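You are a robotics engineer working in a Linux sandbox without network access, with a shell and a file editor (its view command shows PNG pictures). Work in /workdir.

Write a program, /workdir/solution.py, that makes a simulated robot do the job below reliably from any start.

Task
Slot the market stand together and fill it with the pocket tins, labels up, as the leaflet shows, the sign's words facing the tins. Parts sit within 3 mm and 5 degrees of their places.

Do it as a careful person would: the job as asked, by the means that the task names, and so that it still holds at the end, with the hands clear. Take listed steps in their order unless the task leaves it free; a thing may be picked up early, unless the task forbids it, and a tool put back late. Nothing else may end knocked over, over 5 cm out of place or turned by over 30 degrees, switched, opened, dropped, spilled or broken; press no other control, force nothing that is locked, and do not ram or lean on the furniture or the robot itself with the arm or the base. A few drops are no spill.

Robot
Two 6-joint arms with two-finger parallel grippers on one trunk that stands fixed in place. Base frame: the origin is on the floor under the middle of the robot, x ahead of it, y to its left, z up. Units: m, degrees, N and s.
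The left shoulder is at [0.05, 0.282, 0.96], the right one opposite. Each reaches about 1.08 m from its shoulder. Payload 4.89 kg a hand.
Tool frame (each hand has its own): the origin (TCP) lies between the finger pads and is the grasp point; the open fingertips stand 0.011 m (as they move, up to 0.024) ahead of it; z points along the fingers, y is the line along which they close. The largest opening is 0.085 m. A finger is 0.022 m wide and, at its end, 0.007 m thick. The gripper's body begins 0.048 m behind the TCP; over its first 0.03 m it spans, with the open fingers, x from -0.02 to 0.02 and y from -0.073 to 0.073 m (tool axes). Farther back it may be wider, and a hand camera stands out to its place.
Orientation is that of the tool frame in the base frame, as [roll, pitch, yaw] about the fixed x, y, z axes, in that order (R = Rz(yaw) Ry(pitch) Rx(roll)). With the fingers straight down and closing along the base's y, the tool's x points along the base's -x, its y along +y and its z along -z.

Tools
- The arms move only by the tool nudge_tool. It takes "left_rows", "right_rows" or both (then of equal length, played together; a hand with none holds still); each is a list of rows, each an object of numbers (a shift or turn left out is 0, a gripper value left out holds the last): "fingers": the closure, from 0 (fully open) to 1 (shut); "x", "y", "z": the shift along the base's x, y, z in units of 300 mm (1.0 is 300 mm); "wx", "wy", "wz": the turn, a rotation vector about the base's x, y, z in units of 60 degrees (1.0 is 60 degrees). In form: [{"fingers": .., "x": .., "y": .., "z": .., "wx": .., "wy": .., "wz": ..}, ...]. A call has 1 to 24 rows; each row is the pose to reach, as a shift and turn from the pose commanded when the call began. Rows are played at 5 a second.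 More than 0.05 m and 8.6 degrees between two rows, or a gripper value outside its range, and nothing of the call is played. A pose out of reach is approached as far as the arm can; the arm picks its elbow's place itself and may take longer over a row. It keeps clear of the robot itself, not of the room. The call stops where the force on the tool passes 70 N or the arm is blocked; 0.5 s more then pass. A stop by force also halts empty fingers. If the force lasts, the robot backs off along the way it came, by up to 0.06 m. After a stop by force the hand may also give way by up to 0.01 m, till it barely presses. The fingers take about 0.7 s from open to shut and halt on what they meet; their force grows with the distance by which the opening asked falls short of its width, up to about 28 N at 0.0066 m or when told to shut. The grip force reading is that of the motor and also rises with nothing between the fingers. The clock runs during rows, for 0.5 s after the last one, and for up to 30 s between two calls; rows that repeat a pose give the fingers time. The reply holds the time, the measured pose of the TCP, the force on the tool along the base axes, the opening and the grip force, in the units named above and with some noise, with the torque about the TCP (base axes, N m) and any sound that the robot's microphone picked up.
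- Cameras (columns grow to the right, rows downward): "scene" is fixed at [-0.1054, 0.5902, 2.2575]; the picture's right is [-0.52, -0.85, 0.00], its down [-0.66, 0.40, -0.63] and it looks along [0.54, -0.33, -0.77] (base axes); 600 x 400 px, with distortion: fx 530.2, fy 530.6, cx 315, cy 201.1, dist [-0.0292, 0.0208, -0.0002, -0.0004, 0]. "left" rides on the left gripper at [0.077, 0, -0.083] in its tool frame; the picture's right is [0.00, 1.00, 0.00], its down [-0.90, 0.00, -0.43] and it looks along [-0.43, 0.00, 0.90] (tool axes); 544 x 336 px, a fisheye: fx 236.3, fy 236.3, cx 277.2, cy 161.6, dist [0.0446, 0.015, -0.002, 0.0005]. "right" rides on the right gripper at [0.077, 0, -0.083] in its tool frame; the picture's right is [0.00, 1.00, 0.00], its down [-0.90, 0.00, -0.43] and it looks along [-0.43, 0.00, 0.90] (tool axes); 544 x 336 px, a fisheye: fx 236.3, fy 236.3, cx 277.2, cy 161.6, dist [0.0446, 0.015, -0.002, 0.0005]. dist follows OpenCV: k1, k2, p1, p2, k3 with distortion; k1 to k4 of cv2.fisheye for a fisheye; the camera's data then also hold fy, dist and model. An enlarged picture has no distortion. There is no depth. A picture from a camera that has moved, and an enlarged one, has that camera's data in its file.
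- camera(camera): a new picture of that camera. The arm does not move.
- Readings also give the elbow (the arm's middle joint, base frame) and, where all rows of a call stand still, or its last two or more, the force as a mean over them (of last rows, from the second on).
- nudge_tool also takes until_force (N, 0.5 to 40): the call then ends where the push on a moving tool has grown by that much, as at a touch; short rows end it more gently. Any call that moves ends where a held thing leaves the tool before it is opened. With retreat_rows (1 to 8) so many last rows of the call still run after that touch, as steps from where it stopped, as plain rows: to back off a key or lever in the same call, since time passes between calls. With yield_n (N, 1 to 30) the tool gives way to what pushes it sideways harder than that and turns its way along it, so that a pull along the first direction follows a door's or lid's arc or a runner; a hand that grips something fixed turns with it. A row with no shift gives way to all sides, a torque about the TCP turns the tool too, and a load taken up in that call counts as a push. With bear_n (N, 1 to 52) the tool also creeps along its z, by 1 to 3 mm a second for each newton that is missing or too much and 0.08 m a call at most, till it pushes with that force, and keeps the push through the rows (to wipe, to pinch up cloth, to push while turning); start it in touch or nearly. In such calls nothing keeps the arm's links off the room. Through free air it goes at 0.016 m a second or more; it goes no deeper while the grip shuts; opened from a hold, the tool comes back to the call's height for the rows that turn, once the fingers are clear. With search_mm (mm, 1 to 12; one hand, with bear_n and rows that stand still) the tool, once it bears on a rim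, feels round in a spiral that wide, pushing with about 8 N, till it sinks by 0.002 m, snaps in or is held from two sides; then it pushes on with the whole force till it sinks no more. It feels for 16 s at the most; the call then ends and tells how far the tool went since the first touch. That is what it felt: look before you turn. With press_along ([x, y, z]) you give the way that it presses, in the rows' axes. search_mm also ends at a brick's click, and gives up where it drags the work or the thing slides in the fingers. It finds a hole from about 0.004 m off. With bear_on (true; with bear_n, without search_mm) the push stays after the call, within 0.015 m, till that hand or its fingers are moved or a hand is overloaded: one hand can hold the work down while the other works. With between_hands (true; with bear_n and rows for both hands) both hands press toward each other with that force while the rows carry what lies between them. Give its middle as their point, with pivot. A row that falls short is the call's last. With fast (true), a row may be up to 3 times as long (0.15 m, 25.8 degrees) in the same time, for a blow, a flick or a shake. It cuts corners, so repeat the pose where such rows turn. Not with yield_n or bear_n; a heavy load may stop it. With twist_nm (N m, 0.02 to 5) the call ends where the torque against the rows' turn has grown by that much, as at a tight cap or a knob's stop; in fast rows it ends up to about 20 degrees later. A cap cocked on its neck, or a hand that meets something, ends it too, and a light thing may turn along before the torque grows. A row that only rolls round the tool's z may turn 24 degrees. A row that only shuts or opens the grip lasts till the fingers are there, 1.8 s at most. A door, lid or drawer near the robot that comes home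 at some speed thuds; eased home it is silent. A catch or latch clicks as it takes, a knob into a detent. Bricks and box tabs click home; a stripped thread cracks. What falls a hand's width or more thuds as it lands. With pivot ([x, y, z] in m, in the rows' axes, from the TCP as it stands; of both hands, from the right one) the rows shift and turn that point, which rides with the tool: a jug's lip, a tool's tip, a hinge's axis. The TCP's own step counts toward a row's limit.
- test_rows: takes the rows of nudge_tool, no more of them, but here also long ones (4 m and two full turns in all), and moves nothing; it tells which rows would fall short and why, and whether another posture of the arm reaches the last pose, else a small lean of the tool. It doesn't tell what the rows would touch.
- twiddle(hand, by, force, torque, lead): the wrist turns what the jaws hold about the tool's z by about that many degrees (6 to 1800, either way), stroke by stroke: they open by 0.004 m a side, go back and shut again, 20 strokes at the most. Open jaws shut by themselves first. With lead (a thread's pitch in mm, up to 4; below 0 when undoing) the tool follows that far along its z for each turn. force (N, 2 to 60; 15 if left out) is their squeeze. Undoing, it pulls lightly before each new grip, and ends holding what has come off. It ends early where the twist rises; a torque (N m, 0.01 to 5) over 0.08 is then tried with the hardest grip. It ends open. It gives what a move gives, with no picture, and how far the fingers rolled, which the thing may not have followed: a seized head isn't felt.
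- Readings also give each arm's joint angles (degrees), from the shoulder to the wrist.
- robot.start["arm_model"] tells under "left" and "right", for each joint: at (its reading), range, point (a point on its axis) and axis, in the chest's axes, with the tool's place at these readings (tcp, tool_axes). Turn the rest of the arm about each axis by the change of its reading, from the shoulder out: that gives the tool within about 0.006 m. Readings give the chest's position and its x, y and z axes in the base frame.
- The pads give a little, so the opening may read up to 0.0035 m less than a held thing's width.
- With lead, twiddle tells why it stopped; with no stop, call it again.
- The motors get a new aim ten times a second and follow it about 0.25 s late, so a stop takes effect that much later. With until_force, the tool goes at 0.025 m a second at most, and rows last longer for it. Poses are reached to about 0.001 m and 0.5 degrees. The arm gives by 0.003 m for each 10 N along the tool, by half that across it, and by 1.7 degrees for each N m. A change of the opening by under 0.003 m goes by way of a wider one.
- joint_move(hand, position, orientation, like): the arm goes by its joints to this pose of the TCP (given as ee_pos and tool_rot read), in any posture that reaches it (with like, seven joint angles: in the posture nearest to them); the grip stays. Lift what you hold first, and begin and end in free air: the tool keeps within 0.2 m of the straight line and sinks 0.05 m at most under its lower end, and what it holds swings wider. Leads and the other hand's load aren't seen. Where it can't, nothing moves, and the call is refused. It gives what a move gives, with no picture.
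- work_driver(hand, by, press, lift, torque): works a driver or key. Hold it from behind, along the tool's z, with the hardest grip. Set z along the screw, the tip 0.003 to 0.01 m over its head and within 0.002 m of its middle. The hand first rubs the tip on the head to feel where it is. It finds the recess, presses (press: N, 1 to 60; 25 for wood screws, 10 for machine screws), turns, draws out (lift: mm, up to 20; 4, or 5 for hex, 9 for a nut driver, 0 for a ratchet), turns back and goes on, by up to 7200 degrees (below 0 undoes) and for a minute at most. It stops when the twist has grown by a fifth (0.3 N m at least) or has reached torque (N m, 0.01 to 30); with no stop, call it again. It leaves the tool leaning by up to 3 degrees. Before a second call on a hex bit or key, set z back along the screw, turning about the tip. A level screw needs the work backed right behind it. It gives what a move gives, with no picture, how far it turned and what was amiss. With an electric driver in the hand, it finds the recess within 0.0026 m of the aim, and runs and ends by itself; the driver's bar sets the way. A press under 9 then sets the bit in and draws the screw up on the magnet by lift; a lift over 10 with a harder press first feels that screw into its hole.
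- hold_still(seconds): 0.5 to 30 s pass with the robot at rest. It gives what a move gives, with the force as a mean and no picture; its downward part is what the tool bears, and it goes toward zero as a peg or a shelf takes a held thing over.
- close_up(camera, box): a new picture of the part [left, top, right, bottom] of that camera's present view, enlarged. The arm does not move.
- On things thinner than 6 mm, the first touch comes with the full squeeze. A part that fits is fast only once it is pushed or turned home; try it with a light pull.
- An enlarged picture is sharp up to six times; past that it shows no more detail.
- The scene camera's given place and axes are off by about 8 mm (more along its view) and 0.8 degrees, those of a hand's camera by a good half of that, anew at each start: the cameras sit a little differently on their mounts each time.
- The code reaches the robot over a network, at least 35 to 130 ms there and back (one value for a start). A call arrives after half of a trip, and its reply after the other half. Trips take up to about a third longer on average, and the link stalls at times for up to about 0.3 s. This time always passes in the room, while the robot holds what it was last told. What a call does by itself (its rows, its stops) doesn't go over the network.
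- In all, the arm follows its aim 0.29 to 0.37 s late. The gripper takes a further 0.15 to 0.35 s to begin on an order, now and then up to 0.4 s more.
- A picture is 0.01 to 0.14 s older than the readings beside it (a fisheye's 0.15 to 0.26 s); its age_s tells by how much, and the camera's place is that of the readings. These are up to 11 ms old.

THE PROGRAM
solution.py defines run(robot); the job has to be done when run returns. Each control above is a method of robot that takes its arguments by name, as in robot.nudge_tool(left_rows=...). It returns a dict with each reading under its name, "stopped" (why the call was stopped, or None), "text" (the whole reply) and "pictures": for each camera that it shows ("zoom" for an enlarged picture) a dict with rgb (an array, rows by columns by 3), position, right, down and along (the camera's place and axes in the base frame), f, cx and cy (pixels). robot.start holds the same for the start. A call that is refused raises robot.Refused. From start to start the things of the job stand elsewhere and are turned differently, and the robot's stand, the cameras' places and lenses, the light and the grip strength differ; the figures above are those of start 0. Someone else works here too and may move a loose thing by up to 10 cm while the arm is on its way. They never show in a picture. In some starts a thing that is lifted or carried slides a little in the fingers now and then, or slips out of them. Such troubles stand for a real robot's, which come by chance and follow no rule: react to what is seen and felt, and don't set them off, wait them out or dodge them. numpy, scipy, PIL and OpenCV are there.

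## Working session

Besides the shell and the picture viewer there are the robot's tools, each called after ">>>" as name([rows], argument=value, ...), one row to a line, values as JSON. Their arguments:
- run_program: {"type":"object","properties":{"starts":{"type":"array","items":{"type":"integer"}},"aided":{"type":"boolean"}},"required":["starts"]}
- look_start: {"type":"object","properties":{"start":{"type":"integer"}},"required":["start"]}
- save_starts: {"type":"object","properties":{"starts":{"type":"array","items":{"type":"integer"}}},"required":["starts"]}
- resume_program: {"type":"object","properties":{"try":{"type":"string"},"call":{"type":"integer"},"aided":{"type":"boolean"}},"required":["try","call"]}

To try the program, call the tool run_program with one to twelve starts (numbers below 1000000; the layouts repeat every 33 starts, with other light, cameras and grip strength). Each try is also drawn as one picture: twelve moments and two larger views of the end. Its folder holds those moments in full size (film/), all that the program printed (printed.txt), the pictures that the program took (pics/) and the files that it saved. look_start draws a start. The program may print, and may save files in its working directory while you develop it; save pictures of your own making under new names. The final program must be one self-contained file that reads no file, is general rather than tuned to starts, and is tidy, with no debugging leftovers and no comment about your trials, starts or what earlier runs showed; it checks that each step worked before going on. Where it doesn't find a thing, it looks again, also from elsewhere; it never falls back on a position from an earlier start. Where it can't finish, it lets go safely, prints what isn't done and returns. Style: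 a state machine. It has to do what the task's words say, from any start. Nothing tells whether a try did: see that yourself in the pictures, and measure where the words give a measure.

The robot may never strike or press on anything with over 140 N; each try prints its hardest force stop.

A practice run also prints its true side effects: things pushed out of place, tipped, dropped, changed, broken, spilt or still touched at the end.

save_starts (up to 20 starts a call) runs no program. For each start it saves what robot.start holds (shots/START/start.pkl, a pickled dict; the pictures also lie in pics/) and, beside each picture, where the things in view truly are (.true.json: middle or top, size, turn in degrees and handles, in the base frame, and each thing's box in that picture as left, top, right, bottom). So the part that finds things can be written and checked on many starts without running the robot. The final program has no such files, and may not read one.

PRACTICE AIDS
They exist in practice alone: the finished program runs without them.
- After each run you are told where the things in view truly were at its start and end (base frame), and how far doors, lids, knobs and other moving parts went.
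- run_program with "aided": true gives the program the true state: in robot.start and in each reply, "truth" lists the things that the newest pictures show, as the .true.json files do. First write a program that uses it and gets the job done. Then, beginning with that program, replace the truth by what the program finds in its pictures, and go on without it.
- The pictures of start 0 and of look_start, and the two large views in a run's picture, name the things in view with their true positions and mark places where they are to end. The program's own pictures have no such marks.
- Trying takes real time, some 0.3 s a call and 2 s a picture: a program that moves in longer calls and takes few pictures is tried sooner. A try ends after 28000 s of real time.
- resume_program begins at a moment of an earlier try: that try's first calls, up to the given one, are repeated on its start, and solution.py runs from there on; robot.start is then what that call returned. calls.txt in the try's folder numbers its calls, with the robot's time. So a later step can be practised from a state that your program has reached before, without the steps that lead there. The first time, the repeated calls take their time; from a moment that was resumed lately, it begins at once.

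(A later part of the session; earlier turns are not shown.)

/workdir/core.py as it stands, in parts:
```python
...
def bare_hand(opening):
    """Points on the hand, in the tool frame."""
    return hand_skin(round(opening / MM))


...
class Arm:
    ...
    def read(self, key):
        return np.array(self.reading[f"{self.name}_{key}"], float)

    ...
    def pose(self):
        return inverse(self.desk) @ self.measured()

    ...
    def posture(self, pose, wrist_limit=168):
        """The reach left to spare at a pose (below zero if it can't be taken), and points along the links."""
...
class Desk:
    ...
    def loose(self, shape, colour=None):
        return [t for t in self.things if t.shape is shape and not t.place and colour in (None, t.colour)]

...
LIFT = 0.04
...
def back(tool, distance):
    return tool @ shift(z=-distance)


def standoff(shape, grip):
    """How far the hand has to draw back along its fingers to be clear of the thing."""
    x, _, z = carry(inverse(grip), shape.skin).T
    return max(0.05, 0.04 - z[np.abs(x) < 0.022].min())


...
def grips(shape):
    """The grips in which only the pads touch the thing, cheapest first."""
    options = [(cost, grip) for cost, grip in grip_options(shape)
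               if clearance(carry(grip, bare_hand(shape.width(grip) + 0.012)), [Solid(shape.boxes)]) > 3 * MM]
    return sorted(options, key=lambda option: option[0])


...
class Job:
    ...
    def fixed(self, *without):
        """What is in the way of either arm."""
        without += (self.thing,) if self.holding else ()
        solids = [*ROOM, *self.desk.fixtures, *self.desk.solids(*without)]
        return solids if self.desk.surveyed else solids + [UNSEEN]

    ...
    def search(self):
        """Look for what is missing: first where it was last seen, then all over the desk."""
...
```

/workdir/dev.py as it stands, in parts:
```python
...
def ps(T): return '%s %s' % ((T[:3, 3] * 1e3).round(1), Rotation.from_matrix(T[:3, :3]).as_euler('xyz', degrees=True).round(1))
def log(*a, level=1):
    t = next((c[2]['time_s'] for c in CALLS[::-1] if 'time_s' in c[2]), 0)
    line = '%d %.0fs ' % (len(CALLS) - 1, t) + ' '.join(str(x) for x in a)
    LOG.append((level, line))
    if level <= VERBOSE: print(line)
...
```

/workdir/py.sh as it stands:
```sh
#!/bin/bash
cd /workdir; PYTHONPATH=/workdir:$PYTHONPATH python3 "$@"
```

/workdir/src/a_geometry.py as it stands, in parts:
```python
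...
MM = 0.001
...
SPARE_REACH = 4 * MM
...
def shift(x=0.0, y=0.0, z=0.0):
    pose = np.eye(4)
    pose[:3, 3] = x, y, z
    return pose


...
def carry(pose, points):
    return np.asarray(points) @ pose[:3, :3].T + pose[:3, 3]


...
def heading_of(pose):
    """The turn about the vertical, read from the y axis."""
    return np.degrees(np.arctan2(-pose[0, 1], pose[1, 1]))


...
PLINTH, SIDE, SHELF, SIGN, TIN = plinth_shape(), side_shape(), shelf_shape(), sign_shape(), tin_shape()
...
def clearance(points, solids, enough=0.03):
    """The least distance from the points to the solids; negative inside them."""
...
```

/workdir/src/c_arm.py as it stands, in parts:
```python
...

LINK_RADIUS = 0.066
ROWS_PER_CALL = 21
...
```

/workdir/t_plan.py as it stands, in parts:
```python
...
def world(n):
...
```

```bash
cd /workdir && cat src/b_vision.py; cat t_plan.py; cat mk.sh; cat hook.py; cat exp3.py
```

```text
# ---------------------------------------------------------------- seeing

CONTRAST = np.array([[1 / 3, 1 / 3, 1 / 3], [1.0, -1.0, 0.0], [0.0, 0.8, -0.8]], np.float32)
EDGE_MIN = 0.035
RIM_SCALE = 2000  # pixels per metre from which the bare rim round a label shows
BINS = 8


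def camera_pose(picture):
    u, _, v = np.linalg.svd(np.column_stack([picture["right"], picture["down"], picture["along"]]))
    pose = shift(*picture["position"])
    pose[:3, :3] = u @ v
    return pose


def distort(picture, rays):
    """The pixels at which a camera with a real lens shows rays given in its own axes."""
    k = picture["dist"]
    off_axis = np.hypot(rays[..., 0], rays[..., 1]) + 1e-9
    if picture["model"] == "fisheye":
        t = np.arctan2(off_axis, rays[..., 2])
        radius = t * (1 + k[0] * t ** 2 + k[1] * t ** 4 + k[2] * t ** 6 + k[3] * t ** 8)
    else:
        t = np.minimum(off_axis / np.maximum(rays[..., 2], 1e-6), 2)
        radius = t * (1 + k[0] * t ** 2 + k[1] * t ** 4)
    scale = (radius / off_axis)[..., None] * (picture["f"], picture["fy"])
    return rays[..., :2] * scale + (picture["cx"], picture["cy"])


def sample(image, pixels):
    pixels = pixels.astype(np.float32)
    return cv2.remap(image, pixels[..., 0], pixels[..., 1], cv2.INTER_LINEAR, borderMode=cv2.BORDER_REPLICATE)


class View:
    """An enlarged picture, with the camera's and the hand's poses when it was taken."""

    def __init__(self, picture, tool, eye, opening):
        self.rgb = np.asarray(picture["rgb"])
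        self.f, self.centre = picture["f"], np.array([picture["cx"], picture["cy"]])
        self.tool, self.camera, self.opening, self.blockers = tool, tool @ eye, opening, []
        self.image = cv2.GaussianBlur(self.rgb.astype(np.float32) @ CONTRAST.T, (0, 0), 0.8)
        self.size = np.array(self.rgb.shape[1::-1])

    def project(self, points):
        local = carry(inverse(self.camera), points)
        depth = np.maximum(local[..., 2], 1e-3)
        return self.centre + self.f * local[..., :2] / depth[..., None], depth

    def shows(self, points, solids=(), border=4):
        pixels, depth = self.project(points)
        inside = ((pixels > border) & (pixels < self.size - 1 - border)).all(1) & (depth > 0.015)
        fingers = gripper_boxes(self.opening) + np.array([-1, 1])[:, None] * 1.5 * MM
        return inside & ~hidden(self.camera[:3, 3], points, [Solid(fingers, self.tool), *self.blockers, *solids])

    def colours(self, points):
        return sample(self.rgb, self.project(points)[0][None])[0].astype(float)

    def edges(self, shape, pose, solids=()):
        """The samples of a shape that should show: indices, pixels, unit normals and pixels per metre."""
        points = carry(pose, shape.points)
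        sight = self.camera[:3, 3] - points
        sight /= np.linalg.norm(sight, axis=1, keepdims=True)
        facing = np.sum(shape.facings @ pose[:3, :3].T * sight, 1)
        tangents = shape.tangents @ pose[:3, :3].T
        own = [] if shape.round else [Solid(shape.boxes, pose)]
        index = np.flatnonzero(self.shows(points, [*own, *solids])
                               & ((facing > 0.12) | ~shape.facings.any(1))
                               & (np.abs(np.sum(tangents * sight, 1)) < 0.97))
        pixels, depth = self.project(points[index])
        along = self.project(points[index] + 1e-4 * tangents[index])[0] - pixels
        along /= np.linalg.norm(along, axis=1, keepdims=True) + 1e-12
        return index, pixels, along[:, ::-1] * (-1, 1), self.f / depth

    def match(self, shape, pose, reach, solids=()):
        """For each sample that should show, the picture's edge within reach (m) across it."""
        index, pixels, normals, scale = self.edges(shape, pose, solids)
        if not len(index):
            return index, pixels, normals, np.zeros(0), scale
        span = np.clip(reach * scale, 1.5, 30)[:, None]
        steps = np.arange(-np.ceil(span.max()) - 1, np.ceil(span.max()) + 1.1, 0.5)
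        line = pixels[:, None] + steps[:, None] * normals[:, None]
        aside = 1.5 * normals[:, None, ::-1] * (1, -1)
        before, on, after = (sample(self.image, line + k * aside) for k in (-1, 0, 1))
        profile = (before + on + after) / 3
        across = np.linalg.norm(profile[:, 2:] - profile[:, :-2], axis=2)
        lengthwise = np.linalg.norm(after - before, axis=2)[:, 1:-1] / 3
        light = profile[..., 0].mean(1, keepdims=True) + 25
        a, b, c, steps = across[:, :-2], across[:, 1:-1], across[:, 2:], steps[2:-2]
        peak = (b >= a) & (b > c) & (b > 2 * lengthwise[:, 1:-1]) & (b > EDGE_MIN * light) & (np.abs(steps) <= span)
        whiteness = (profile @ np.linalg.inv(CONTRAST).T).min(2)
        rising = shape.rising[index] & (scale > RIM_SCALE)
        peak &= ~rising[:, None] | (whiteness[:, 3:-1] > whiteness[:, 1:-3])
        merit = np.where(peak, np.sqrt(b / light) * np.exp(-(steps / span) ** 2), 0)
        best = np.arange(len(index)), merit.argmax(1)
        offset = steps[best[1]] + 0.25 * (a - c)[best] / np.minimum((a - 2 * b + c)[best], -1e-6)
        strength = np.where(peak[best], (b / light)[best], 0)
        offset = np.where(peak[best], offset, 0)
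        return index, pixels + offset[:, None] * normals, normals, strength, scale

    def edge_maps(self, radius):
        """How much more than its surroundings each pixel lies near an edge, for each edge direction."""
        gx, gy = (cv2.Sobel(self.image, cv2.CV_32F, *d, scale=0.125) for d in ((1, 0), (0, 1)))
        xx, yy, xy = (gx * gx).sum(2), (gy * gy).sum(2), (gx * gy).sum(2)
        power = np.hypot(xx - yy, 2 * xy) / (cv2.blur(self.image[..., 0], (9, 9)) + 25) ** 2
        strength, direction = power / (power + (2 * EDGE_MIN) ** 2), np.arctan2(2 * xy, xx - yy) / 2
        disc = cv2.getStructuringElement(cv2.MORPH_ELLIPSE, (2 * radius + 1,) * 2)
        maps = []
        for k in range(BINS):
            near = cv2.dilate((strength * np.cos(direction - k * np.pi / BINS) ** 10).astype(np.float32), disc)
            near = cv2.GaussianBlur(near, (0, 0), 0.6 * radius)
            maps.append(near - 0.7 * cv2.blur(near, (10 * radius + 1,) * 2))
        return np.array(maps)


class Fit:
    """A pose, the share of the expected edges that the pictures bear out, and how many they are."""

    def __init__(self, pose, shares, count):
        self.pose, self.shares, self.count = pose, shares, count
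        self.support = min(shares, default=0.0)

    def good(self, support=0.55, count=25):
        return self.support >= support and self.count >= count


def fit_pose(shape, pose, views, sigma, reach=3 * MM, solids=()):
    """Refine a pose. Sigma is how far it may be off: three shifts (mm) and three turns (degrees), in its own axes."""
    stiffness = np.diag(1 / (np.r_[np.array(sigma[:3]) * MM, np.radians(sigma[3:])] + 1e-7) ** 2)
    prior, change = pose, np.zeros(6)
    for reach in np.geomspace(reach, 0.7 * MM, max(3, int(2.5 * np.log2(reach / (0.35 * MM))))):
        matches = [view.match(shape, pose, reach, solids) for view in views]
        for _ in range(3):
            lhs, rhs = stiffness.copy(), -stiffness @ change
            for view, (index, found, normals, strength, scale) in zip(views, matches):
                to_camera = inverse(view.camera) @ pose
                local = carry(to_camera, shape.points[index])
                flat = local[:, :2] / local[:, 2:]
                error = np.sum((view.centre + view.f * flat - found) * normals, 1)
                pull = np.c_[normals, -np.sum(normals * flat, 1)] * (view.f / local[:, 2:]) @ to_camera[:3, :3]
                jacobian = np.c_[pull, np.cross(shape.points[index], pull)]
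                noise = np.maximum(0.5, 0.15 * MM * scale)
                weight = np.minimum(strength / (3 * EDGE_MIN), 1) / (3 * noise) ** 2
                weight /= 1 + (error / np.maximum(noise, 0.35 * reach * scale)) ** 2
                lhs += jacobian.T @ (weight[:, None] * jacobian)
                rhs -= jacobian.T @ (weight * error)
            change += np.linalg.solve(lhs, rhs)
            pose = prior @ twist(change)
    return judge_pose(shape, pose, views, solids)


def judge_pose(shape, pose, views, solids=()):
    shares, count = [], 0
    for view in views:
        index, found, _, strength, scale = view.match(shape, pose, 0.8 * MM, solids)
        error = np.linalg.norm(view.project(carry(pose, shape.points[index]))[0] - found, axis=1)
        borne_out = (strength > 0) & (error < np.maximum(1.2, 0.6 * MM * scale))
        count += borne_out.sum()
        if len(index) >= 12:
            shares.append(borne_out.mean())
    return Fit(pose, shares, count)


def scan(shape, turns, views, low, high, step, count, plane=np.eye(3)[:2]):
    """The likeliest poses of a shape: each of the given poses is tried at all shifts in a plane from low to high."""
    xs, ys = np.arange(low[0], high[0] + step, step), np.arange(low[1], high[1] + step, step)
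    grid = np.stack(np.meshgrid(xs, ys, indexing="ij"), -1).reshape(-1, 2) @ plane
    scores = np.zeros((len(turns), len(grid)), np.float32)
    for view in views:
        axes, centre = view.camera[:3, :3], grid.mean(0) + turns[0][:3, 3]
        maps = view.edge_maps(max(1, round(0.6 * step * view.f / np.linalg.norm(centre - view.camera[:3, 3]))))
        moves = (grid @ axes).astype(np.float32)
        for score, pose in zip(scores, turns):
            points = carry(pose, shape.points)
            eye = view.camera[:3, 3] - grid.mean(0)
            facing = np.sum(shape.facings @ pose[:3, :3].T * (eye - points), 1)
            own = [] if shape.round else [Solid(shape.boxes, pose)]
            index = np.flatnonzero(~hidden(eye, points, own) & (facing >= 0))
            index = index[np.linspace(0, len(index) - 1, min(len(index), 90)).astype(int)]
            local = carry(inverse(view.camera), points[index]).astype(np.float32)
            for point, along in zip(local, shape.tangents[index] @ pose[:3, :3].T @ axes):
                x, y, z = (moves + point).T
                z = np.maximum(z, 1e-3)
                u, v = x / z, y / z
                direction = np.arctan2(along[0] - u * along[2], v * along[2] - along[1])
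                k = np.rint(direction * (BINS / np.pi)).astype(int) % BINS
                u, v = np.rint(u * view.f + view.centre[0]).astype(int), np.rint(v * view.f + view.centre[1]).astype(int)
                inside = (u >= 0) & (u < view.size[0]) & (v >= 0) & (v < view.size[1])
                score += maps[k, v * inside, u * inside] * inside / len(index)
    best = scores.max(0).reshape(len(xs), len(ys))
    peaks = np.flatnonzero((best == cv2.dilate(best, np.ones((5, 5), np.uint8))) & (best > 0))
    peaks = peaks[np.argsort(-best.ravel()[peaks])][:count]
    return [shift(*grid[i]) @ turns[scores[:, i].argmax()] for i in peaks]


def register(view, things, solids, slack):
    """Correct a view's own pose, which may be off by slack, by known things in it; tells whether they show."""
    samples = []
    for thing in things:
        index, axes = view.edges(thing.shape, thing.pose, solids)[0], thing.pose[:3, :3].T
        samples += zip(carry(thing.pose, thing.shape.points[index]), thing.shape.tangents[index] @ axes,
                       np.zeros((len(index), 3)))
    if len(samples) < 40:
        return False
    scene = Shape("scene", samples, boxes_mm((0, 1, 0, 1, -99, -98)))
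    guesses = scan(scene, [np.eye(4)], [view], (-slack, -slack), (slack, slack), 1.5 * MM, 3, view.camera[:3, :2].T)
    sigma = (slack / MM,) * 3 + (50 * slack,) * 3
    fit = max((fit_pose(scene, guess, [view], sigma, 2 * MM) for guess in [np.eye(4), *guesses]), key=lambda fit: fit.count)
    log("register", ps(fit.pose), "%.2f" % fit.support, fit.count)  #dev
    if fit.good():
        view.camera, view.tool = inverse(fit.pose) @ view.camera, inverse(fit.pose) @ view.tool
    return fit.good()


def spot_plinth(pictures):
    """Rough poses of the plinth in the base frame, best first, from whole pictures of any cameras."""
    cell, half = 5 * MM, 29
    xs, ys = np.arange(0.15, 1.3, cell), np.arange(-1.0, 1.0, cell)
    px, py = np.meshgrid(*[np.arange(-half, half + 1) * cell] * 2, indexing="ij")
    templates = []
    for heading in range(-70, 71, 5):
        x, y = np.moveaxis(np.stack([px, py], -1) @ turn("z", heading)[:2, :2], -1, 0)
        stripe = (abs(x + 0.107) < 0.007) & (abs(y) < 0.11)
        flanks = (abs(x + 0.107) < 0.03) & (abs(y) < 0.13) & ~((abs(x + 0.107) < 0.012) & (abs(y) < 0.115))
        top = (abs(x - 0.01) < 0.1) & (abs(y) < 0.11)
        around = (abs(x) < 0.14) & (abs(y) < 0.14) & ((abs(x) > 0.125) | (abs(y) > 0.125))
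        grooves = (abs(x - GROOVE_X) < 0.1) & (abs(abs(y) - GROOVE_Y) < 0.005)
        green = stripe / stripe.sum() - flanks / flanks.sum()
        light = around / around.sum() - 0.5 * top / top.sum() - 0.5 * grooves / grooves.sum()
        templates.append((heading, np.float32(np.dstack([green, 0.25 * light]))))
    features = []
    for picture in pictures:
        r, g, b = np.moveaxis(cv2.GaussianBlur(np.float32(picture["rgb"]), (0, 0), 0.7) + 8, 2, 0)
        light = np.log((r + g + b) / np.median(r + g + b))
        features.append(np.dstack([np.clip(8 * (g - np.maximum(r, b)) / g, 0, 1), np.clip(light, -1.2, 0.3)]))
    found = []
    for z in np.arange(0.66, 0.87, 0.025):
        plane = np.stack([*np.meshgrid(xs, ys, indexing="ij"), np.full((len(xs), len(ys)), z)], -1)
        above = 0
        for picture, feature in zip(pictures, features):
            pixels = distort(picture, carry(inverse(camera_pose(picture)), plane))
            inside = ((pixels >= 0) & (pixels < feature.shape[1::-1])).all(2)
            above = above + sample(feature, pixels) * inside[..., None]
        for heading, template in templates:
            _, score, _, (j, i) = cv2.minMaxLoc(cv2.matchTemplate(np.float32(above), template, cv2.TM_CCORR))
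            found.append((score, shift(xs[i + half], ys[j + half], z) @ turn("z", heading)))
    found.sort(key=lambda item: -item[0])
    distinct = []
    for _, pose in found:
        if all(gap_between(pose, other)[0] > 0.08 for other in distinct):
            distinct.append(pose)
    return distinct[:3]


from t_dry import *
def world(n):
    f,job=setup(n); D=job.desk; P=job.arms[0].desk; B=inverse(P)
    for t in truth(n):
        nm=t['name']; c=np.array(t['centre'])
        if 'side' in nm: T=B@shift(c[0],c[1],.749)@turn('z',t['yaw']+90); T=placed(turn('z',(heading_of(T)+90)%180-90),T[:3,3]); D.add(Thing(SIDE,T))
        elif 'shelf' in nm: D.add(Thing(SHELF,B@shift(c[0],c[1],.757)@turn('z',t['yaw'])))
        elif 'sign' in nm: T=B@shift(c[0],c[1],.749)@turn('z',t['yaw']); T=placed(turn('z',(heading_of(T)+90)%180-90),T[:3,3]); D.add(Thing(SIGN,T))
        elif nm.endswith('tin'): D.add(Thing(TIN,B@shift(c[0],c[1],c[2]-.0095),nm.split()[0]))
    D.surveyed=True
    for a in job.arms:
        a.calibrated=np.linalg.norm(a.desk[:2,3]-a.base[:2])<1.03; job.park(a)
    return f,job
if __name__=='__main__':
  brief=sys.argv[1]=='-b'
  for n in map(int,sys.argv[1+brief:]):
    f,job=world(n); D=job.desk; print('start',n,len(D.things),end=' ' if brief else '\n')
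    for place in D.places:
        t=time.time()
        if job.choose() is not State.INSPECT:
            print('  ',place.name,'NONE',len(D.loose(place.shape,place.colour)),end=' ' if brief else '\n'); place.thing=Thing(place.shape,place.home()); continue
        arm,thing,grip=job.arm,job.thing,job.grip; tool=thing.pose@grip; job.park(job.other(arm))
        c0=best_pick(arm,thing,grip,job.fixed(thing))[0]
        c,seat=best_put(arm,place,grip,job.fixed(thing)); put=seat@grip
        r=arm.route(shift(z=LIFT)@tool,seat@shift(z=place.depth+HOVER)@grip,loaded_hand(thing.shape,grip),job.fixed(thing)+job.other(arm).solids+[LOW_THINGS])
        line='  %-17s %-5s %.1f+%.1f from %s off %s head %.0f->%.0f tilt %.0f lean %.0f spare %.3f %.3f route %s %.1fs'%(place.name,arm.name,c0,c,(thing.pose[:2,3]*1e3).round(),(grip[:3,3]*1e3).round(),wrap(heading_of(tool)),heading_of(put),np.degrees(np.arcsin(-tool[2,0])),tilt_of(seat),arm.posture(tool)[0],arm.posture(put)[0],r and len(r),time.time()-t)
        if not brief: print(line)
        elif not r or c0>7 or (c>7 and place.shape is not SIGN): print('\n'+line,end='')
        thing.pose=placed(turn('z',heading_of(seat)),place.home()[:3,3]); place.fill(thing)
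    print()
#!/bin/bash
# mk.sh [dev file ...] : build solution.py from src, with development hooks appended; mk.sh final : without them
cd /workdir; cat src/[a-z]_*.py > core.py; cat core.py hook.py > dev.py
if [ "$1" == final ]; then grep -v '#dev$' core.py > solution.py; else cat dev.py "$@" > solution.py; fi
python3 -m py_compile solution.py


# ======== development hooks
import pickle, time, sys, os, base64, zlib
np.set_printoptions(precision=1, suppress=True, linewidth=220)
LOG = []; VERBOSE = 0; CALLS = []; SNAPS = []
def ps(T): return '%s %s' % ((T[:3, 3] * 1e3).round(1), Rotation.from_matrix(T[:3, :3]).as_euler('xyz', degrees=True).round(1))
def log(*a, level=1):
    t = next((c[2]['time_s'] for c in CALLS[::-1] if 'time_s' in c[2]), 0)
    line = '%d %.0fs ' % (len(CALLS) - 1, t) + ' '.join(str(x) for x in a)
    LOG.append((level, line))
    if level <= VERBOSE: print(line)
def slim(r):
    r = dict(r)
    if 'pictures' in r: r['pictures'] = {k: {a: b for a, b in p.items() if a != 'rgb'} for k, p in r['pictures'].items()}
    return r
class Recorder:
    def __init__(s, robot): s.r = robot; s.start = robot.start; s.Refused = robot.Refused; CALLS.append(('start', {}, slim(robot.start)))
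    def __getattr__(s, name):
        def call(**k):
            r = getattr(s.r, name)(**k); CALLS.append((name, k, slim(r)))
            if r.get('stopped'): log('stopped:', r['stopped'], level=2)
            if 'heard' in r.get('text', ''): log('SOUND', [l for l in r['text'].split('\n') if 'heard' in l], level=1)
            return r
        return call
def snapshot(job):
    r = job.robot; job.robot = None
    for a in job.arms: a.robot = None
    class P(pickle.Pickler):
        def persistent_id(s, o):
            if isinstance(o, Shape): return ('shape', o.name)
            if isinstance(o, State): return ('state', o.name)
            if isinstance(o, type) and o.__name__ in globals() and globals()[o.__name__] is o and o.__module__ == Job.__module__: return ('class', o.__name__)
        def reducer_override(s, o):
            if isinstance(o, View): return (int, ())
            return NotImplemented
    import io; f = io.BytesIO(); P(f, 2).dump(job)
    job.robot = r
    for a in job.arms: a.robot = r
    return f.getvalue()
def restore(data, robot):
    class U(pickle.Unpickler):
        def persistent_load(s, i):
            if i[0] == 'shape': return next(v for v in globals().values() if isinstance(v, Shape) and v.name == i[1])
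            return State[i[1]] if i[0] == 'state' else globals()[i[1]]
    import io; job = U(io.BytesIO(data)).load(); job.robot = robot
    for a in job.arms: a.robot = robot; a.__dict__.setdefault('pad_offset', None)  # DEFAULTS
    for t in job.desk.things + [job.thing] * bool(job.thing): t.__dict__.setdefault('failed', [])
    return job
RESUME = None
def experiment(job): pass
def run(robot):
    robot = Recorder(robot); t0 = time.process_time()
    try:
        job = restore(zlib.decompress(base64.b64decode(RESUME)), robot) if RESUME else Job(robot)
        globals()['JOB'] = job
        while job.state is not State.DONE:
            try: SNAPS.append((len(CALLS) - 1, job.state.name, snapshot(job)))
            except Exception as e: log('no snapshot', repr(e), level=0)
            log('==', job.state.name, level=1)
            job.step()
        SNAPS.append((len(CALLS) - 1, job.state.name, snapshot(job)))
        experiment(job)
    finally:
        log('cpu %.0f s' % (time.process_time() - t0), level=0)
        if getattr(robot.r, 'offline', 0) is not True:
            pickle.dump(dict(calls=CALLS, snaps=SNAPS, resume=RESUME), open('record.pkl', 'wb'))
            open('log.txt', 'w').write('\n'.join('%d|%s' % l for l in LOG) + '\n')
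def run(robot):
    robot = Recorder(robot); job = restore(zlib.decompress(base64.b64decode(RESUME)), robot); arm=job.arm; place=job.place
    def tail(): return ' | '.join(l for l in arm.reading['text'].split('\n') if not re.match(r'(left|right)_|chest|time|.* joints allow|stops so',l))
    import re
    for method in ('yield','search'):
      for dx,dy in ((0,0),(0,1.5),(0,-1.5),(1.5,0),(-1.5,0),(2,2.5)):
        arm.settle(shift(dx*MM,dy*MM)@job.over_place(place.depth+3*MM)); t=arm.reading['time_s']
        try:
            if method=='yield':
                goal=job.raised(-place.depth-5*MM); arm.play(steps(arm.target,goal,1.5*MM)+[goal],until_force=10,yield_n=2)
            else:
                arm.play([arm.target]*3,bear_n=8,search_mm=4,press_along=[0,0,-1])
        except robot.Refused as e: print('refused',e); break
        print(method,dx,dy,'->',job.offset()*1e3,np.degrees(rotation_between(job.over_place(0),arm.pose)),arm.force,'%.0fs'%(arm.reading['time_s']-t),tail())
        arm.aim=arm.measured(); arm.creep(job.raised(place.depth+6*MM-job.offset()[2]))
```

```bash
cd /workdir && cat t_dry.py | head -60; cat > t_why.py <<'E'
from t_plan import *
for n in map(int,sys.argv[1:]):
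    f,job=world(n); D=job.desk
    print('start',n)
    for thing in D.loose(SIDE):
        print(' side at',ps(thing.pose))
        for arm in job.arms:
            if not arm.calibrated: continue
            rows=[]
            for cost,grip in grips(SIDE):
                tool=thing.pose@grip; clear=standoff(SIDE,grip)
                poses=[tool,back(tool,.008),back(tool,.025),back(tool,clear),shift(z=LIFT)@tool]
                sp=[arm.posture(p,150) for p in poses]
                if any(s[0]<SPARE_REACH+2*MM for s in sp): continue
                hand=min(clearance(carry(p,bare_hand(.027)),job.fixed(thing)) for p in poses)
                link=min(clearance(s[1],job.fixed(thing),.1) for s in sp)
                ymin=min(s[1][:,1].min() for s in sp)
                rows.append((cost,hand*1e3,link*1e3,ymin*1e3,clear*1e3,heading_of(tool),np.degrees(np.arcsin(-tool[2,0]))))
            print('  ',arm.name,len(rows),[np.round(r,0).tolist() for r in sorted(rows,key=lambda r:-min(r[1],r[2]-66))[:2]])
E
./py.sh t_why.py 0 1 2 9 22
```

```text
# dry run of the motion planning with a robot that just goes where it is told
from dev import *
import dev,sys
from bev import truth
class Fake:
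    offline=True; Refused=RuntimeError
    def __init__(s,n):
        s.start=pickle.load(open(f'shots/{n}/start.pkl','rb')); s.r=dict(s.start); s.rows=0
    def nudge_tool(s,**k):
        for h in('left','right'):
            rows=k.get(h+'_rows')
            if rows:
                prev=np.zeros(6)
                for r in rows:
                    v=np.array([r[a] for a in('x','y','z','wx','wy','wz')]); assert np.linalg.norm((v-prev)[:3])*.3<.05; prev=v
                T=placed(turn('xyz',s.r[h+'_tool_rot']),s.r[h+'_ee_pos']); T=placed(twist(np.r_[0,0,0,np.radians(v[3:]*60)])@T,T[:3,3]+v[:3]*.3)
                s.r=dict(s.r); s.r[h+'_ee_pos']=T[:3,3]; s.r[h+'_tool_rot']=Rotation.from_matrix(T[:3,:3]).as_euler('xyz',degrees=True); s.rows+=len(rows)
                if 'fingers' in r: s.r[h+'_grip_width']=.085*(1-r['fingers'])
        return s.r
def setup(n):
    f=Fake(n); job=Job(f); P=[t for t in truth(n) if t['name']=='stand plinth'][0]
    for a in job.arms: a.desk=shift(*P['centre'][:2],.762)@turn('z',P['yaw']+90)
    return f,job
if __name__=='__main__':
    Arm.look=lambda s,p:True
    for n in (0,5,8,14):
        f,job=setup(n); t=time.time()
        for arm in job.nearest_arms(np.zeros(3)):
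            d=np.linalg.norm(arm.desk[:2,3]-arm.base[:2]); print(n,arm.name,'%.3f'%d)
            if d>1.03: continue
            arm.calibrated=True
            for sw,tl,di in [(0,0,.44),(-55, 0, 0.32), (0, -18, 0.3), (55, 0, 0.32), (0, 22, 0.34)]:
                print('  ',job.view(arm,np.zeros(3),sw,tl,di,.1),ps(arm.pose),f.rows)
        for spot in SPOTS:
            p=np.array([*spot,MAT_Z]); arm=next(a for a in job.nearest_arms(p) if a.calibrated); print('  ',spot,arm.name,job.view(arm,p,0,-5,.37,.2),ps(arm.pose),f.rows)
        print(time.time()-t)
start 0
 side at [  -1. -370.  -13.] [0. 0. 0.]
   left 0 []
   right 32 [[8.0, 6.0, 100.0, -493.0, 54.0, -0.0, 35.0], [8.0, 6.0, 100.0, -493.0, 54.0, -0.0, 30.0]]
 side at [  -1. -422.  -13.] [0. 0. 0.]
   left 0 []
   right 32 [[1.0, 3.0, 66.0, -536.0, 76.0, -0.0, 25.0], [2.0, 3.0, 66.0, -536.0, 71.0, -0.0, 25.0]]
start 1
 side at [  -1. -370.  -13.] [0. 0. 0.]
   left 0 []
   right 32 [[8.0, 6.0, 100.0, -493.0, 54.0, -0.0, 35.0], [8.0, 6.0, 100.0, -492.0, 54.0, -0.0, 30.0]]
 side at [  -1. -422.  -13.] [0. 0. 0.]
   left 0 []
   right 32 [[1.0, 3.0, 66.0, -536.0, 76.0, -0.0, 25.0], [2.0, 3.0, 66.0, -536.0, 71.0, -0.0, 25.0]]
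start 2
 side at [   2. -372.  -13.] [0. 0. 0.]
   left 0 []
   right 32 [[8.0, 6.0, 100.0, -494.0, 54.0, -0.0, 35.0], [8.0, 6.0, 100.0, -494.0, 54.0, -0.0, 30.0]]
 side at [   2. -424.  -13.] [0. 0. 0.]
   left 0 []
   right 32 [[1.0, 3.0, 64.0, -538.0, 76.0, -0.0, 25.0], [2.0, 3.0, 64.0, -538.0, 71.0, -0.0, 25.0]]
start 9
 side at [  -1. -370.  -13.] [0. 0. 0.]
   left 0 []
   right 32 [[8.0, 6.0, 100.0, -493.0, 54.0, -0.0, 35.0], [8.0, 6.0, 100.0, -493.0, 54.0, -0.0, 30.0]]
 side at [  -1. -422.  -13.] [0. 0. 0.]
   left 0 []
   right 32 [[1.0, 3.0, 66.0, -536.0, 76.0, -0.0, 25.0], [2.0, 3.0, 66.0, -536.0, 71.0, -0.0, 25.0]]
start 22
 side at [  -1. -370.  -13.] [0. 0. 0.]
   left 0 []
   right 32 [[8.0, 6.0, 100.0, -493.0, 54.0, -0.0, 35.0], [8.0, 6.0, 100.0, -493.0, 54.0, -0.0, 30.0]]
 side at [  -1. -422.  -13.] [0. 0. 0.]
   left 0 []
   right 32 [[1.0, 3.0, 66.0, -536.0, 76.0, -0.0, 25.0], [2.0, 3.0, 66.0, -536.0, 71.0, -0.0, 25.0]]
```

```bash
cd /workdir && grep -l "leant" runs/*/printed.txt runs/*/calls.txt 2>/dev/null | head; ls runs | tail -30; ls runs/018_start100
```

```text
014_start0
014_start14
014_start5
014_start8
015_start0
015_start10
015_start14
015_start22
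015_start28
015_start3
016_start14
016_start22
016_start3
016_start34
016_start38
016_start41
017_start41
018_start100
018_start101
018_start102
018_start103
018_start104
018_start105
018_start106
018_start107
018_start108
018_start109
018_start110
018_start111
019_start100
calls.txt
film
film.png
log.txt
pics
printed.txt
record.pkl
solution.py
```

```bash
cd /workdir && sed -i 's/^LINK_RADIUS = 0.066/LINK_RADIUS = 0.06/' src/c_arm.py && ./mk.sh && (./py.sh t_plan.py -b $(seq 0 16) > /tmp/a.txt & ./py.sh t_plan.py -b $(seq 17 32) > /tmp/b.txt; wait; cat /tmp/a.txt /tmp/b.txt)
```

```text
start 0 15 
start 1 15 
start 2 15 
start 3 15 
start 4 15 
start 5 15 
start 6 15 
start 7 15 
start 8 15 
start 9 15 
start 10 15 
start 11 15 
start 12 15 
start 13 15 
start 14 15 
start 15 15 
start 16 15 
start 17 15 
start 18 15 
start 19 15 
start 20 15 
start 21 15 
start 22 15 
start 23 15 
start 24 15 
start 25 15 
start 26 15 
start 27 15 
start 28 15 
start 29 15 
start 30 15 
start 31 15 
start 32 15 
```

```bash
cd /workdir && for r in 018_start100 018_start101 018_start104 018_start108 018_start111; do echo "## $r"; awk '/ sign cost/{p=1} p' runs/$r/log.txt | grep -E "peck|rub|verify|carry|sign cost" | cut -d'|' -f2 | cut -c1-130 | head -24; done
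```

```text
## 018_start100
276 587s sign cost 15.7 ('left', '[ -6.  176.9 -13.4] [-0.1  0.1  5. ]', '[-60.   0.  46.] [180.  45. 180.]')
286 621s carry sign 4.2 [0. 0. 0.] [0. 0. 0.]
294 642s peck [1.1 0.6 0.1] [ 0.2 -0.2 -0.1] [-0.5 -0.9  0. ]
300 654s verify [-1.1  0.3  0.1] [ 0.4  0.3 -0.3] [82. 88.] 278
## 018_start101
341 718s sign cost 13.5 ('left', '[-22.7 181.4 -13.6] [0.  0.1 0.1]', '[-20.  -0.  46.] [180.  45. 180.]')
351 751s carry sign 4.5 [0. 0. 0.] [0. 0. 0.]
358 767s peck [-0.2 -1.1 30.4] [-0.3  0.1 -0.4] [-0.7 -0.2  1.1]
361 774s peck [ 1.4  0.6 11.7] [ 0.3  0.1 -0.3] [ 0.  -0.3  0.4]
362 776s peck [ 0.9  0.8 11.6] [ 0.  -0.3 -0.2] [ 0.5 -0.4  1.2]
363 777s   rub [ 1.   0.7 11.6] [0.3 0.3 0.4]
364 779s peck [0.8 1.3 6.5] [ 0.1  0.2 -0.1] [ 1.1 -0.4  0. ]
365 781s   rub [0.6 1.9 6.5] [-0.1  0.7  0.3]
366 783s peck [1.4 1.4 2.3] [-0.6  0.3 -0.2] [0.1 0.4 1. ]
372 794s verify [-0.8  0.1 -0.4] [ 0.1  0.1 -0.3] [87. 92.] 281
## 018_start104
255 528s sign cost 1.5 ('left', '[-25.3 165.7 -13.4] [-0.   0.  -0.7]', '[ 0. -0. 30.] [180.   5. 180.]')
264 548s carry sign 0.6 [0. 0. 0.] [0. 0. 0.]
272 569s peck [-0.2  0.4 11.9] [ 0.2  0.1 -0.1] [-0.2  0.5  0.2]
273 571s peck [-0.1  0.4 11.9] [ 0.2  0.1 -0.1] [-0.8 -0.1  1. ]
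274 573s   rub [ 0.   1.3 12. ] [ 2.5 -1.3  2.2]
275 575s   rub [-0.1  2.6 12. ] [0.8 0.2 2.6]
276 576s   rub [-0.2  4.  11.9] [ 0.1 -0.4  3.6]
277 578s   rub [-0.2  2.9 11.9] [ 1.1 -1.7  3.7]
278 580s   rub [-0.2  2.  11.9] [-0.4 -1.4  2.4]
279 582s   rub [-0.2  1.  11.9] [ 0.2 -0.2  3.2]
280 583s   rub [-0.2 -0.4 11.8] [ 0.4 -0.1  2.9]
281 585s   rub [-0.2 -1.5 11.6] [1.  1.1 3.7]
282 587s   rub [-0.  -2.3 11.7] [-1.3  0.1  4.4]
283 589s   rub [-0.4 -3.6 11.9] [-0.4 -0.  -0.5]
284 590s peck [-0.2 -4.  11.8] [ 0.2  0.1 -0.2] [-0.   0.1  1.3]
293 605s peck [0.2 0.3 0.2] [ 0.  -0.2 -0.3] [ 0.5 -0.4  0.3]
299 619s verify [-0.3 -0.2 -0.5] [ 0.  -0.  -0.2] [92. 89.] 320
## 018_start108
297 648s sign cost 15.6 ('left', '[ -4.8 184.5 -12.9] [-0.1  0.   7.9]', '[-60.   0.  46.] [180.  45. 180.]')
307 684s carry sign 4.3 [0. 0. 0.] [0. 0. 0.]
314 704s peck [-0.1 -0.1 12.5] [-0.1 -0.1  0.1] [-0.1  1.7  0.4]
315 705s peck [-0.  -0.  12.5] [-0.1 -0.2  0.1] [ 0.4 -0.3  1. ]
316 707s   rub [-0.   1.3 12.6] [0.6 0.1 3.3]
317 709s   rub [ 0.   2.9 12.3] [-0.7  0.2  3. ]
318 711s   rub [ 0.2  4.2 12.4] [-0.1 -0.1  2.9]
319 713s   rub [ 0.1  2.4 12.3] [-0.2 -0.2  3.7]
320 714s   rub [ 0.1  2.4 12.3] [ 0.2 -0.8  2.5]
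321 716s   rub [ 0.4  0.8 12.5] [-0.7  0.4  3.7]
322 718s   rub [ 0.3 -0.4 12.7] [-0.1  0.4  3.1]
323 720s   rub [ 0.3 -0.9 12.6] [-0.4  0.5  3.3]
324 722s   rub [ 0.2 -1.8 12.5] [0.9 0.9 2.9]
325 723s   rub [ 0.5 -3.2 12.7] [-0.5 -0.   1.1]
334 739s peck [ 0.2  0.1 -0.4] [-0.2  0.1  0.1] [ 0.  -0.4  2.4]
340 751s verify [ 1.5  0.1 -1. ] [0.3 0.1 0.2] [93. 94.] 320
## 018_start111
268 561s sign cost 38.6 ('left', '[-28.5 176.5 -13.2] [-0.1  0.  -2.3]', '[-100.    0.   58.] [-180.   60. -180.]')
277 591s carry sign 20.7 [0.  3.8 0.3] [ 8. -0. -0.]
284 610s peck [-1.   0.1 27.4] [0.1 0.  0.1] [-1.7  0.2  0.3]
285 612s peck [-1.3  0.6 19.6] [-0.3  0.2  0. ] [-2.3 -0.2 -0.2]
286 614s   rub [-1.1  1.  19.8] [-3.7 -0.5  0.7]
287 616s peck [-1.1  1.4 19.3] [-0.3  0.2  0. ] [-2.3 -1.   0.1]
288 618s   rub [-0.9  1.6 19.4] [-3.6 -0.5  0.9]
289 619s peck [-1.5  2.3 19.3] [-0.3  0.2  0.1] [-2.2 -0.6  0.9]
290 621s   rub [-1.   2.9 19.4] [-2.4  0.2  0.6]
291 622s peck [-0.5  4.  19.5] [-0.2  0.5  0. ] [-2.4 -0.9  0.1]
292 624s   rub [-0.7  2.9 19.3] [-3.4 -0.4  2. ]
293 626s   rub [-0.3  1.6 19.1] [-3.  -0.1  2.5]
294 628s   rub [-0.4  0.6 18.9] [-3.3  0.5  1.6]
295 629s   rub [-0.7 -1.  18.7] [-3.7  0.4  2.2]
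296 631s   rub [-0.4 -1.3 18.6] [-3.  -0.3  2.4]
297 633s   rub [-0.4 -2.  18.6] [-2.2 -0.3  1.8]
298 634s   rub [-0.7 -4.4 18.3] [-3.2 -0.1  1.4]
307 652s peck [-0.3  0.7 17.5] [-0.2  0.  -0. ] [-1.7  0.3  0.8]
308 654s peck [-1.  -0.2  8.6] [-0.4  0.3 -0.3] [-3.3 -0.3 -1.2]
314 666s verify [ 0.7 -0.2 -1. ] [-0.   0.1  0. ] [84. 95.] 280
```

```bash
cd /workdir && cat sm.py lg.sh rs.py ed.py verbose.py; head -c 600 resume.py; echo; cat off.py
```

```text
# sm.py RUNPREFIX : one-line summaries and anything unusual in the logs
import sys,glob,re
for d in sorted(glob.glob('/workdir/runs/%s*'%sys.argv[1])):
    try: L=[l[2:] for l in open(d+'/log.txt').read().split('\n') if l[:1] in '01' and l]
    except Exception as e: print(d,'no log'); continue
    st=[l.split('== ')[1] for l in L if ' == ' in l]
    pecks=[]; 
    for l in L:
        if ' carry ' in l: pecks.append(0)
        if ' peck ' in l: pecks[-1]+=1
    print(d.split('/')[-1],'pecks',''.join(str(p) if p<10 else '(%d)'%p for p in pecks),{k:st.count(k) for k in('SEARCH','RECOVER','CHOOSE','ALIGN','REVIEW') if st.count(k)!={'CHOOSE':16,'ALIGN':15,'REVIEW':1}.get(k,0)},L[-1])
    for l in L:
        odd=any(k in l for k in('HALTED','SOUND','review','cost inf'))
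        m=re.search(r'in hand \[([^\]]*)\] \[([^\]]*)\]',l)
        if m and (max(abs(float(x)) for x in m[1].split())>2.5 or max(abs(float(x)) for x in m[2].split())>2.5): odd=True
        m=re.search(r'(inspect|approach) .*\] \[[^\]]*\]\W+(?:np.float64\()?([0-9.]+)',l)
        if m and m[1]=='inspect' and float(m[2])<.6: odd=True
        if 'inspect None' in l or 'inspect False' in l or (' grasp ' in l and 'None' not in l): odd=True
        if odd: print('    ',re.sub(r' +',' ',l.replace('np.float64','').replace('np.int64',''))[:170])
#!/bin/bash
# lg.sh run [grep pattern] : the level 0/1 log of a run
d=$(ls -d /workdir/runs/$1* | tail -1); grep -h '^[01]|' $d/log.txt | cut -c3- | grep -v ' == ' | grep -E "${2:-.}" | sed -e 's/  */ /g' -e 's/\[ /[/g' -e "s/np.float64//g" -e "s/np.int64//g"
# rs.py run STATE [nth] : write resume.py for the nth entry into that state, and print the call number
import sys,pickle,glob,zlib,base64
d=sorted(glob.glob('/workdir/runs/%s*'%sys.argv[1]))[-1]; R=pickle.load(open(d+'/record.pkl','rb'))
S=[s for s in R['snaps'] if s[1]==sys.argv[2]]; s=S[int(sys.argv[3]) if len(sys.argv)>3 else 0]
open('/workdir/resume.py','w').write('RESUME=%r\n'%base64.b64encode(zlib.compress(s[2])))
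print(d,'calls of entries',[x[0] for x in S],'->',s[0], 'resumed run' if R['resume'] else '')
def sub(path, old, new, count=1):
    path='/workdir/src/'+{'a':'a_geometry','b':'b_vision','c':'c_arm','d':'d_world','e':'e_plan','f':'f_job'}[path]+'.py'
    s=open(path).read(); assert old in s, (path, old[:60]); open(path,'w').write(s.replace(old,new,count))
def between(path, a, b, new):
    path='/workdir/src/'+{'a':'a_geometry','b':'b_vision','c':'c_arm','d':'d_world','e':'e_plan','f':'f_job'}[path]+'.py'
    s=open(path).read(); i=s.index(a); j=s.index(b,i); open(path,'w').write(s[:i]+new+s[j:])
VERBOSE=1
RESUME=b'eJzdfHd4VNcRrxoGRO/FYETvQgU12hWmCNNZmgQIsZJWrITQ6t5dAaJKoEKvoogiehNIQkJ00JKZxI5jO7Gd4jhOdRKXOHHsJE4vb87cs7t3VbCc770/8sT3Lat755z5zW/mzDlnzr3K84tv4ePjk5JptttVn3h/+j7Tlqz6Fql+C4bnq/5b1IBhLKHZkm0OtcXc+AD6xayttavPJaoth1n1NpO1tWqrIrW1aBO4RW0zzCols8xrLWpb/pppSXOo7eJbis4s5tT0rNVq+y1qh2F8xe6wZWdbUtWOejOHZYND7RQ/nfp2pK+1JNnHBYWGhAZHBopOkiyWpGwbXVoeEhw1dmz4qKCQ4LCY8OhRQaHBIVEREYm6lMNmy0zSbA6SC42KCY4ZFRQWERxCQqHRwSFSJs2mpVi4o1DRS4j4cLVfazFnBXkEoiJGBY0OCZbqIl0dCD2amiNk6G6IqxvxPUzKrNbSs5PWp6c6rOPEzeiIcMN1qYAA6BczbOlZjiBz1upMi7BwdLQAHhoTHC47jg4LjhI2hASTvZGRwQJVZIzbIEtmsm094w0LCYkUbcaGRwpiwiNDoxIDtfT
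from dev import *
import dev,glob,re
from PIL import Image
class Run:
    def __init__(s,name):
        s.dir=sorted(glob.glob('/workdir/runs/%s*'%name))[-1]; d=pickle.load(open(s.dir+'/record.pkl','rb')); s.calls,s.snaps=d['calls'],d['snaps']
        files=sorted(glob.glob(s.dir+'/pics/*_zoom.png')); zs=[i for i,c in enumerate(s.calls) if c[0]=='close_up']
        s.files=dict(zip(zs,files[-len(zs):] if zs else []))
    def job(s,call=1e9): return restore([x for x in s.snaps if x[0]<=call][-1][2],None)
    def view(s,i):
        name=s.calls[i][1]['camera']; arm=[a for a in s.job().arms if a.name==name][0]
        pic=dict(s.calls[i][2]['pictures']['zoom']); pic['rgb']=np.array(Image.open(s.files[i]).convert('RGB'))
        w=next(c[2][name+'_grip_width'] for c in s.calls[:i][::-1] if name+'_grip_width' in c[2])
        return View(pic,inverse(arm.desk)@camera_pose(pic)@inverse(arm.mount),arm.eye,min(max(w,0),.085))
def overlay(view,items,solids=(),sc=1):
    im=cv2.resize(view.rgb,None,fx=sc,fy=sc,interpolation=cv2.INTER_CUBIC) if sc!=1 else view.rgb.copy()
    for shape,pose in items:
        index,found,_,st,scale=view.match(shape,pose,0.8*MM,solids); px=view.project(carry(pose,shape.points[index]))[0]
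        ok=(st>0)&(np.linalg.norm(px-found,axis=1)<np.maximum(1.2,.6*MM*scale))
        for p,o in zip(px,ok): cv2.circle(im,tuple((((p+.5)*sc-.5)*16).astype(int)),18,(0,80,255) if o else (255,0,0),-1,cv2.LINE_AA,4)
    return im[::-1,::-1]
def crop(view,im,point,half,sc=1):
    c=view.project(np.array([point]))[0][0]; c=((view.size-1-c)+.5)*sc
    return cv2.getRectSubPix(np.ascontiguousarray(im),(2*half,2*half),tuple(map(float,c)))
def sheet(ims,cols,name='pics/m.png',sc=1):
    ims=[cv2.resize(np.ascontiguousarray(i),None,fx=sc,fy=sc,interpolation=cv2.INTER_AREA) for i in ims]
    while len(ims)%cols: ims.append(ims[0]*0)
    cv2.imwrite(name,np.vstack([np.hstack(ims[i:i+cols]) for i in range(0,len(ims),cols)])[...,::-1])
```

```bash
cd /workdir && cat > st.py <<'E'
# st.py RUNPREFIX... : how the seating went, by kind of part
import sys,glob,re,collections
S=collections.defaultdict(list)
for pre in sys.argv[1:]:
  for d in sorted(glob.glob('/workdir/runs/%s*'%pre)):
    try: L=[l[2:] for l in open(d+'/log.txt').read().split('\n') if l[:1] in '01' and l]
    except: continue
    cur=None
    for l in L:
        m=re.search(r' carry (\S+) (\S+)',l)
        if m: kind='sign' if m[1]=='sign' else m[2]; cur=[]; S[kind].append((d.split('/')[-1],cur))
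        m=re.search(r' (peck|rub|sweep) \[([^\]]*)\]',l)
        if m and cur is not None: cur.append((m[1][0],float(m[2].split()[2])))
for k,v in S.items():
    print(k,len(v),'first time',sum(len(c)==1 for _,c in v))
    for d,c in v:
        if len(c)>1 and k in ('shelf','tin','sign','side'): print('   ',d,re.sub(r'(r\d+ )(r\d+ )+',r'\1.. ',' '.join('%s%.0f'%x for x in c)+' '))
E
python3 st.py 016 018
```

```text
Traceback (most recent call last):
  File "/workdir/st.py", line 13, in <module>
    if m and cur is not None: cur.append((m[1][0],float(m[2].split()[2])))
                                                        ~~~~~~~~~~~~^^^
IndexError: list index out of range
```

```bash
cd /workdir && sed -i 's/float(m\[2\].split()\[2\])/float(m[2].split()[-1])/' st.py && python3 st.py 018
```

```text
side 20 first time 8
    018_start101 p12 r12 p6 r6 .. p3 r4 p1 
    018_start101 p15 r13 p5 r5 p1 
    018_start103 p14 r13 p12 r12 .. p7 r8 p1 
    018_start105 p13 r13 p12 r12 p3 
    018_start105 p6 p0 
    018_start108 p13 r13 p8 r8 p3 r4 p1 
    018_start108 p16 r16 p16 r17 p2 
    018_start109 p50 p53 p66 p74 p86 p98 p110 
    018_start110 p12 r12 .. p12 r12 p12 r12 .. p10 p14 r14 p14 r14 .. p14 r14 p14 r14 .. p6 r6 p-0 
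    018_start110 p12 r12 p12 r12 p11 r11 .. p9 r7 .. p-0 
    018_start111 p10 r10 p-1 
    018_start111 p13 r12 p-1 
shelf 39 first time 15
    018_start101 p6 p-0 
    018_start110 p6 p6 r6 .. p6 r6 .. p4 r5 .. p-0 
    018_start111 p9 r10 p2 
tin 55 first time 53
    018_start110 p4 p-1 
sign 6 first time 1
    018_start101 p30 p12 p12 r12 p6 r6 p2 
    018_start104 p12 p12 r12 .. p12 p0 
    018_start108 p12 p12 r13 .. p-0 
    018_start110 p13 p13 r13 p13 r13 p1 
    018_start111 p27 p20 r20 p19 r19 p19 r19 p20 r19 .. p18 p9 
0.0 12 first time 11
0.1 4 first time 4
0.3 3 first time 3
0.2 2 first time 2
1.3 1 first time 1
```

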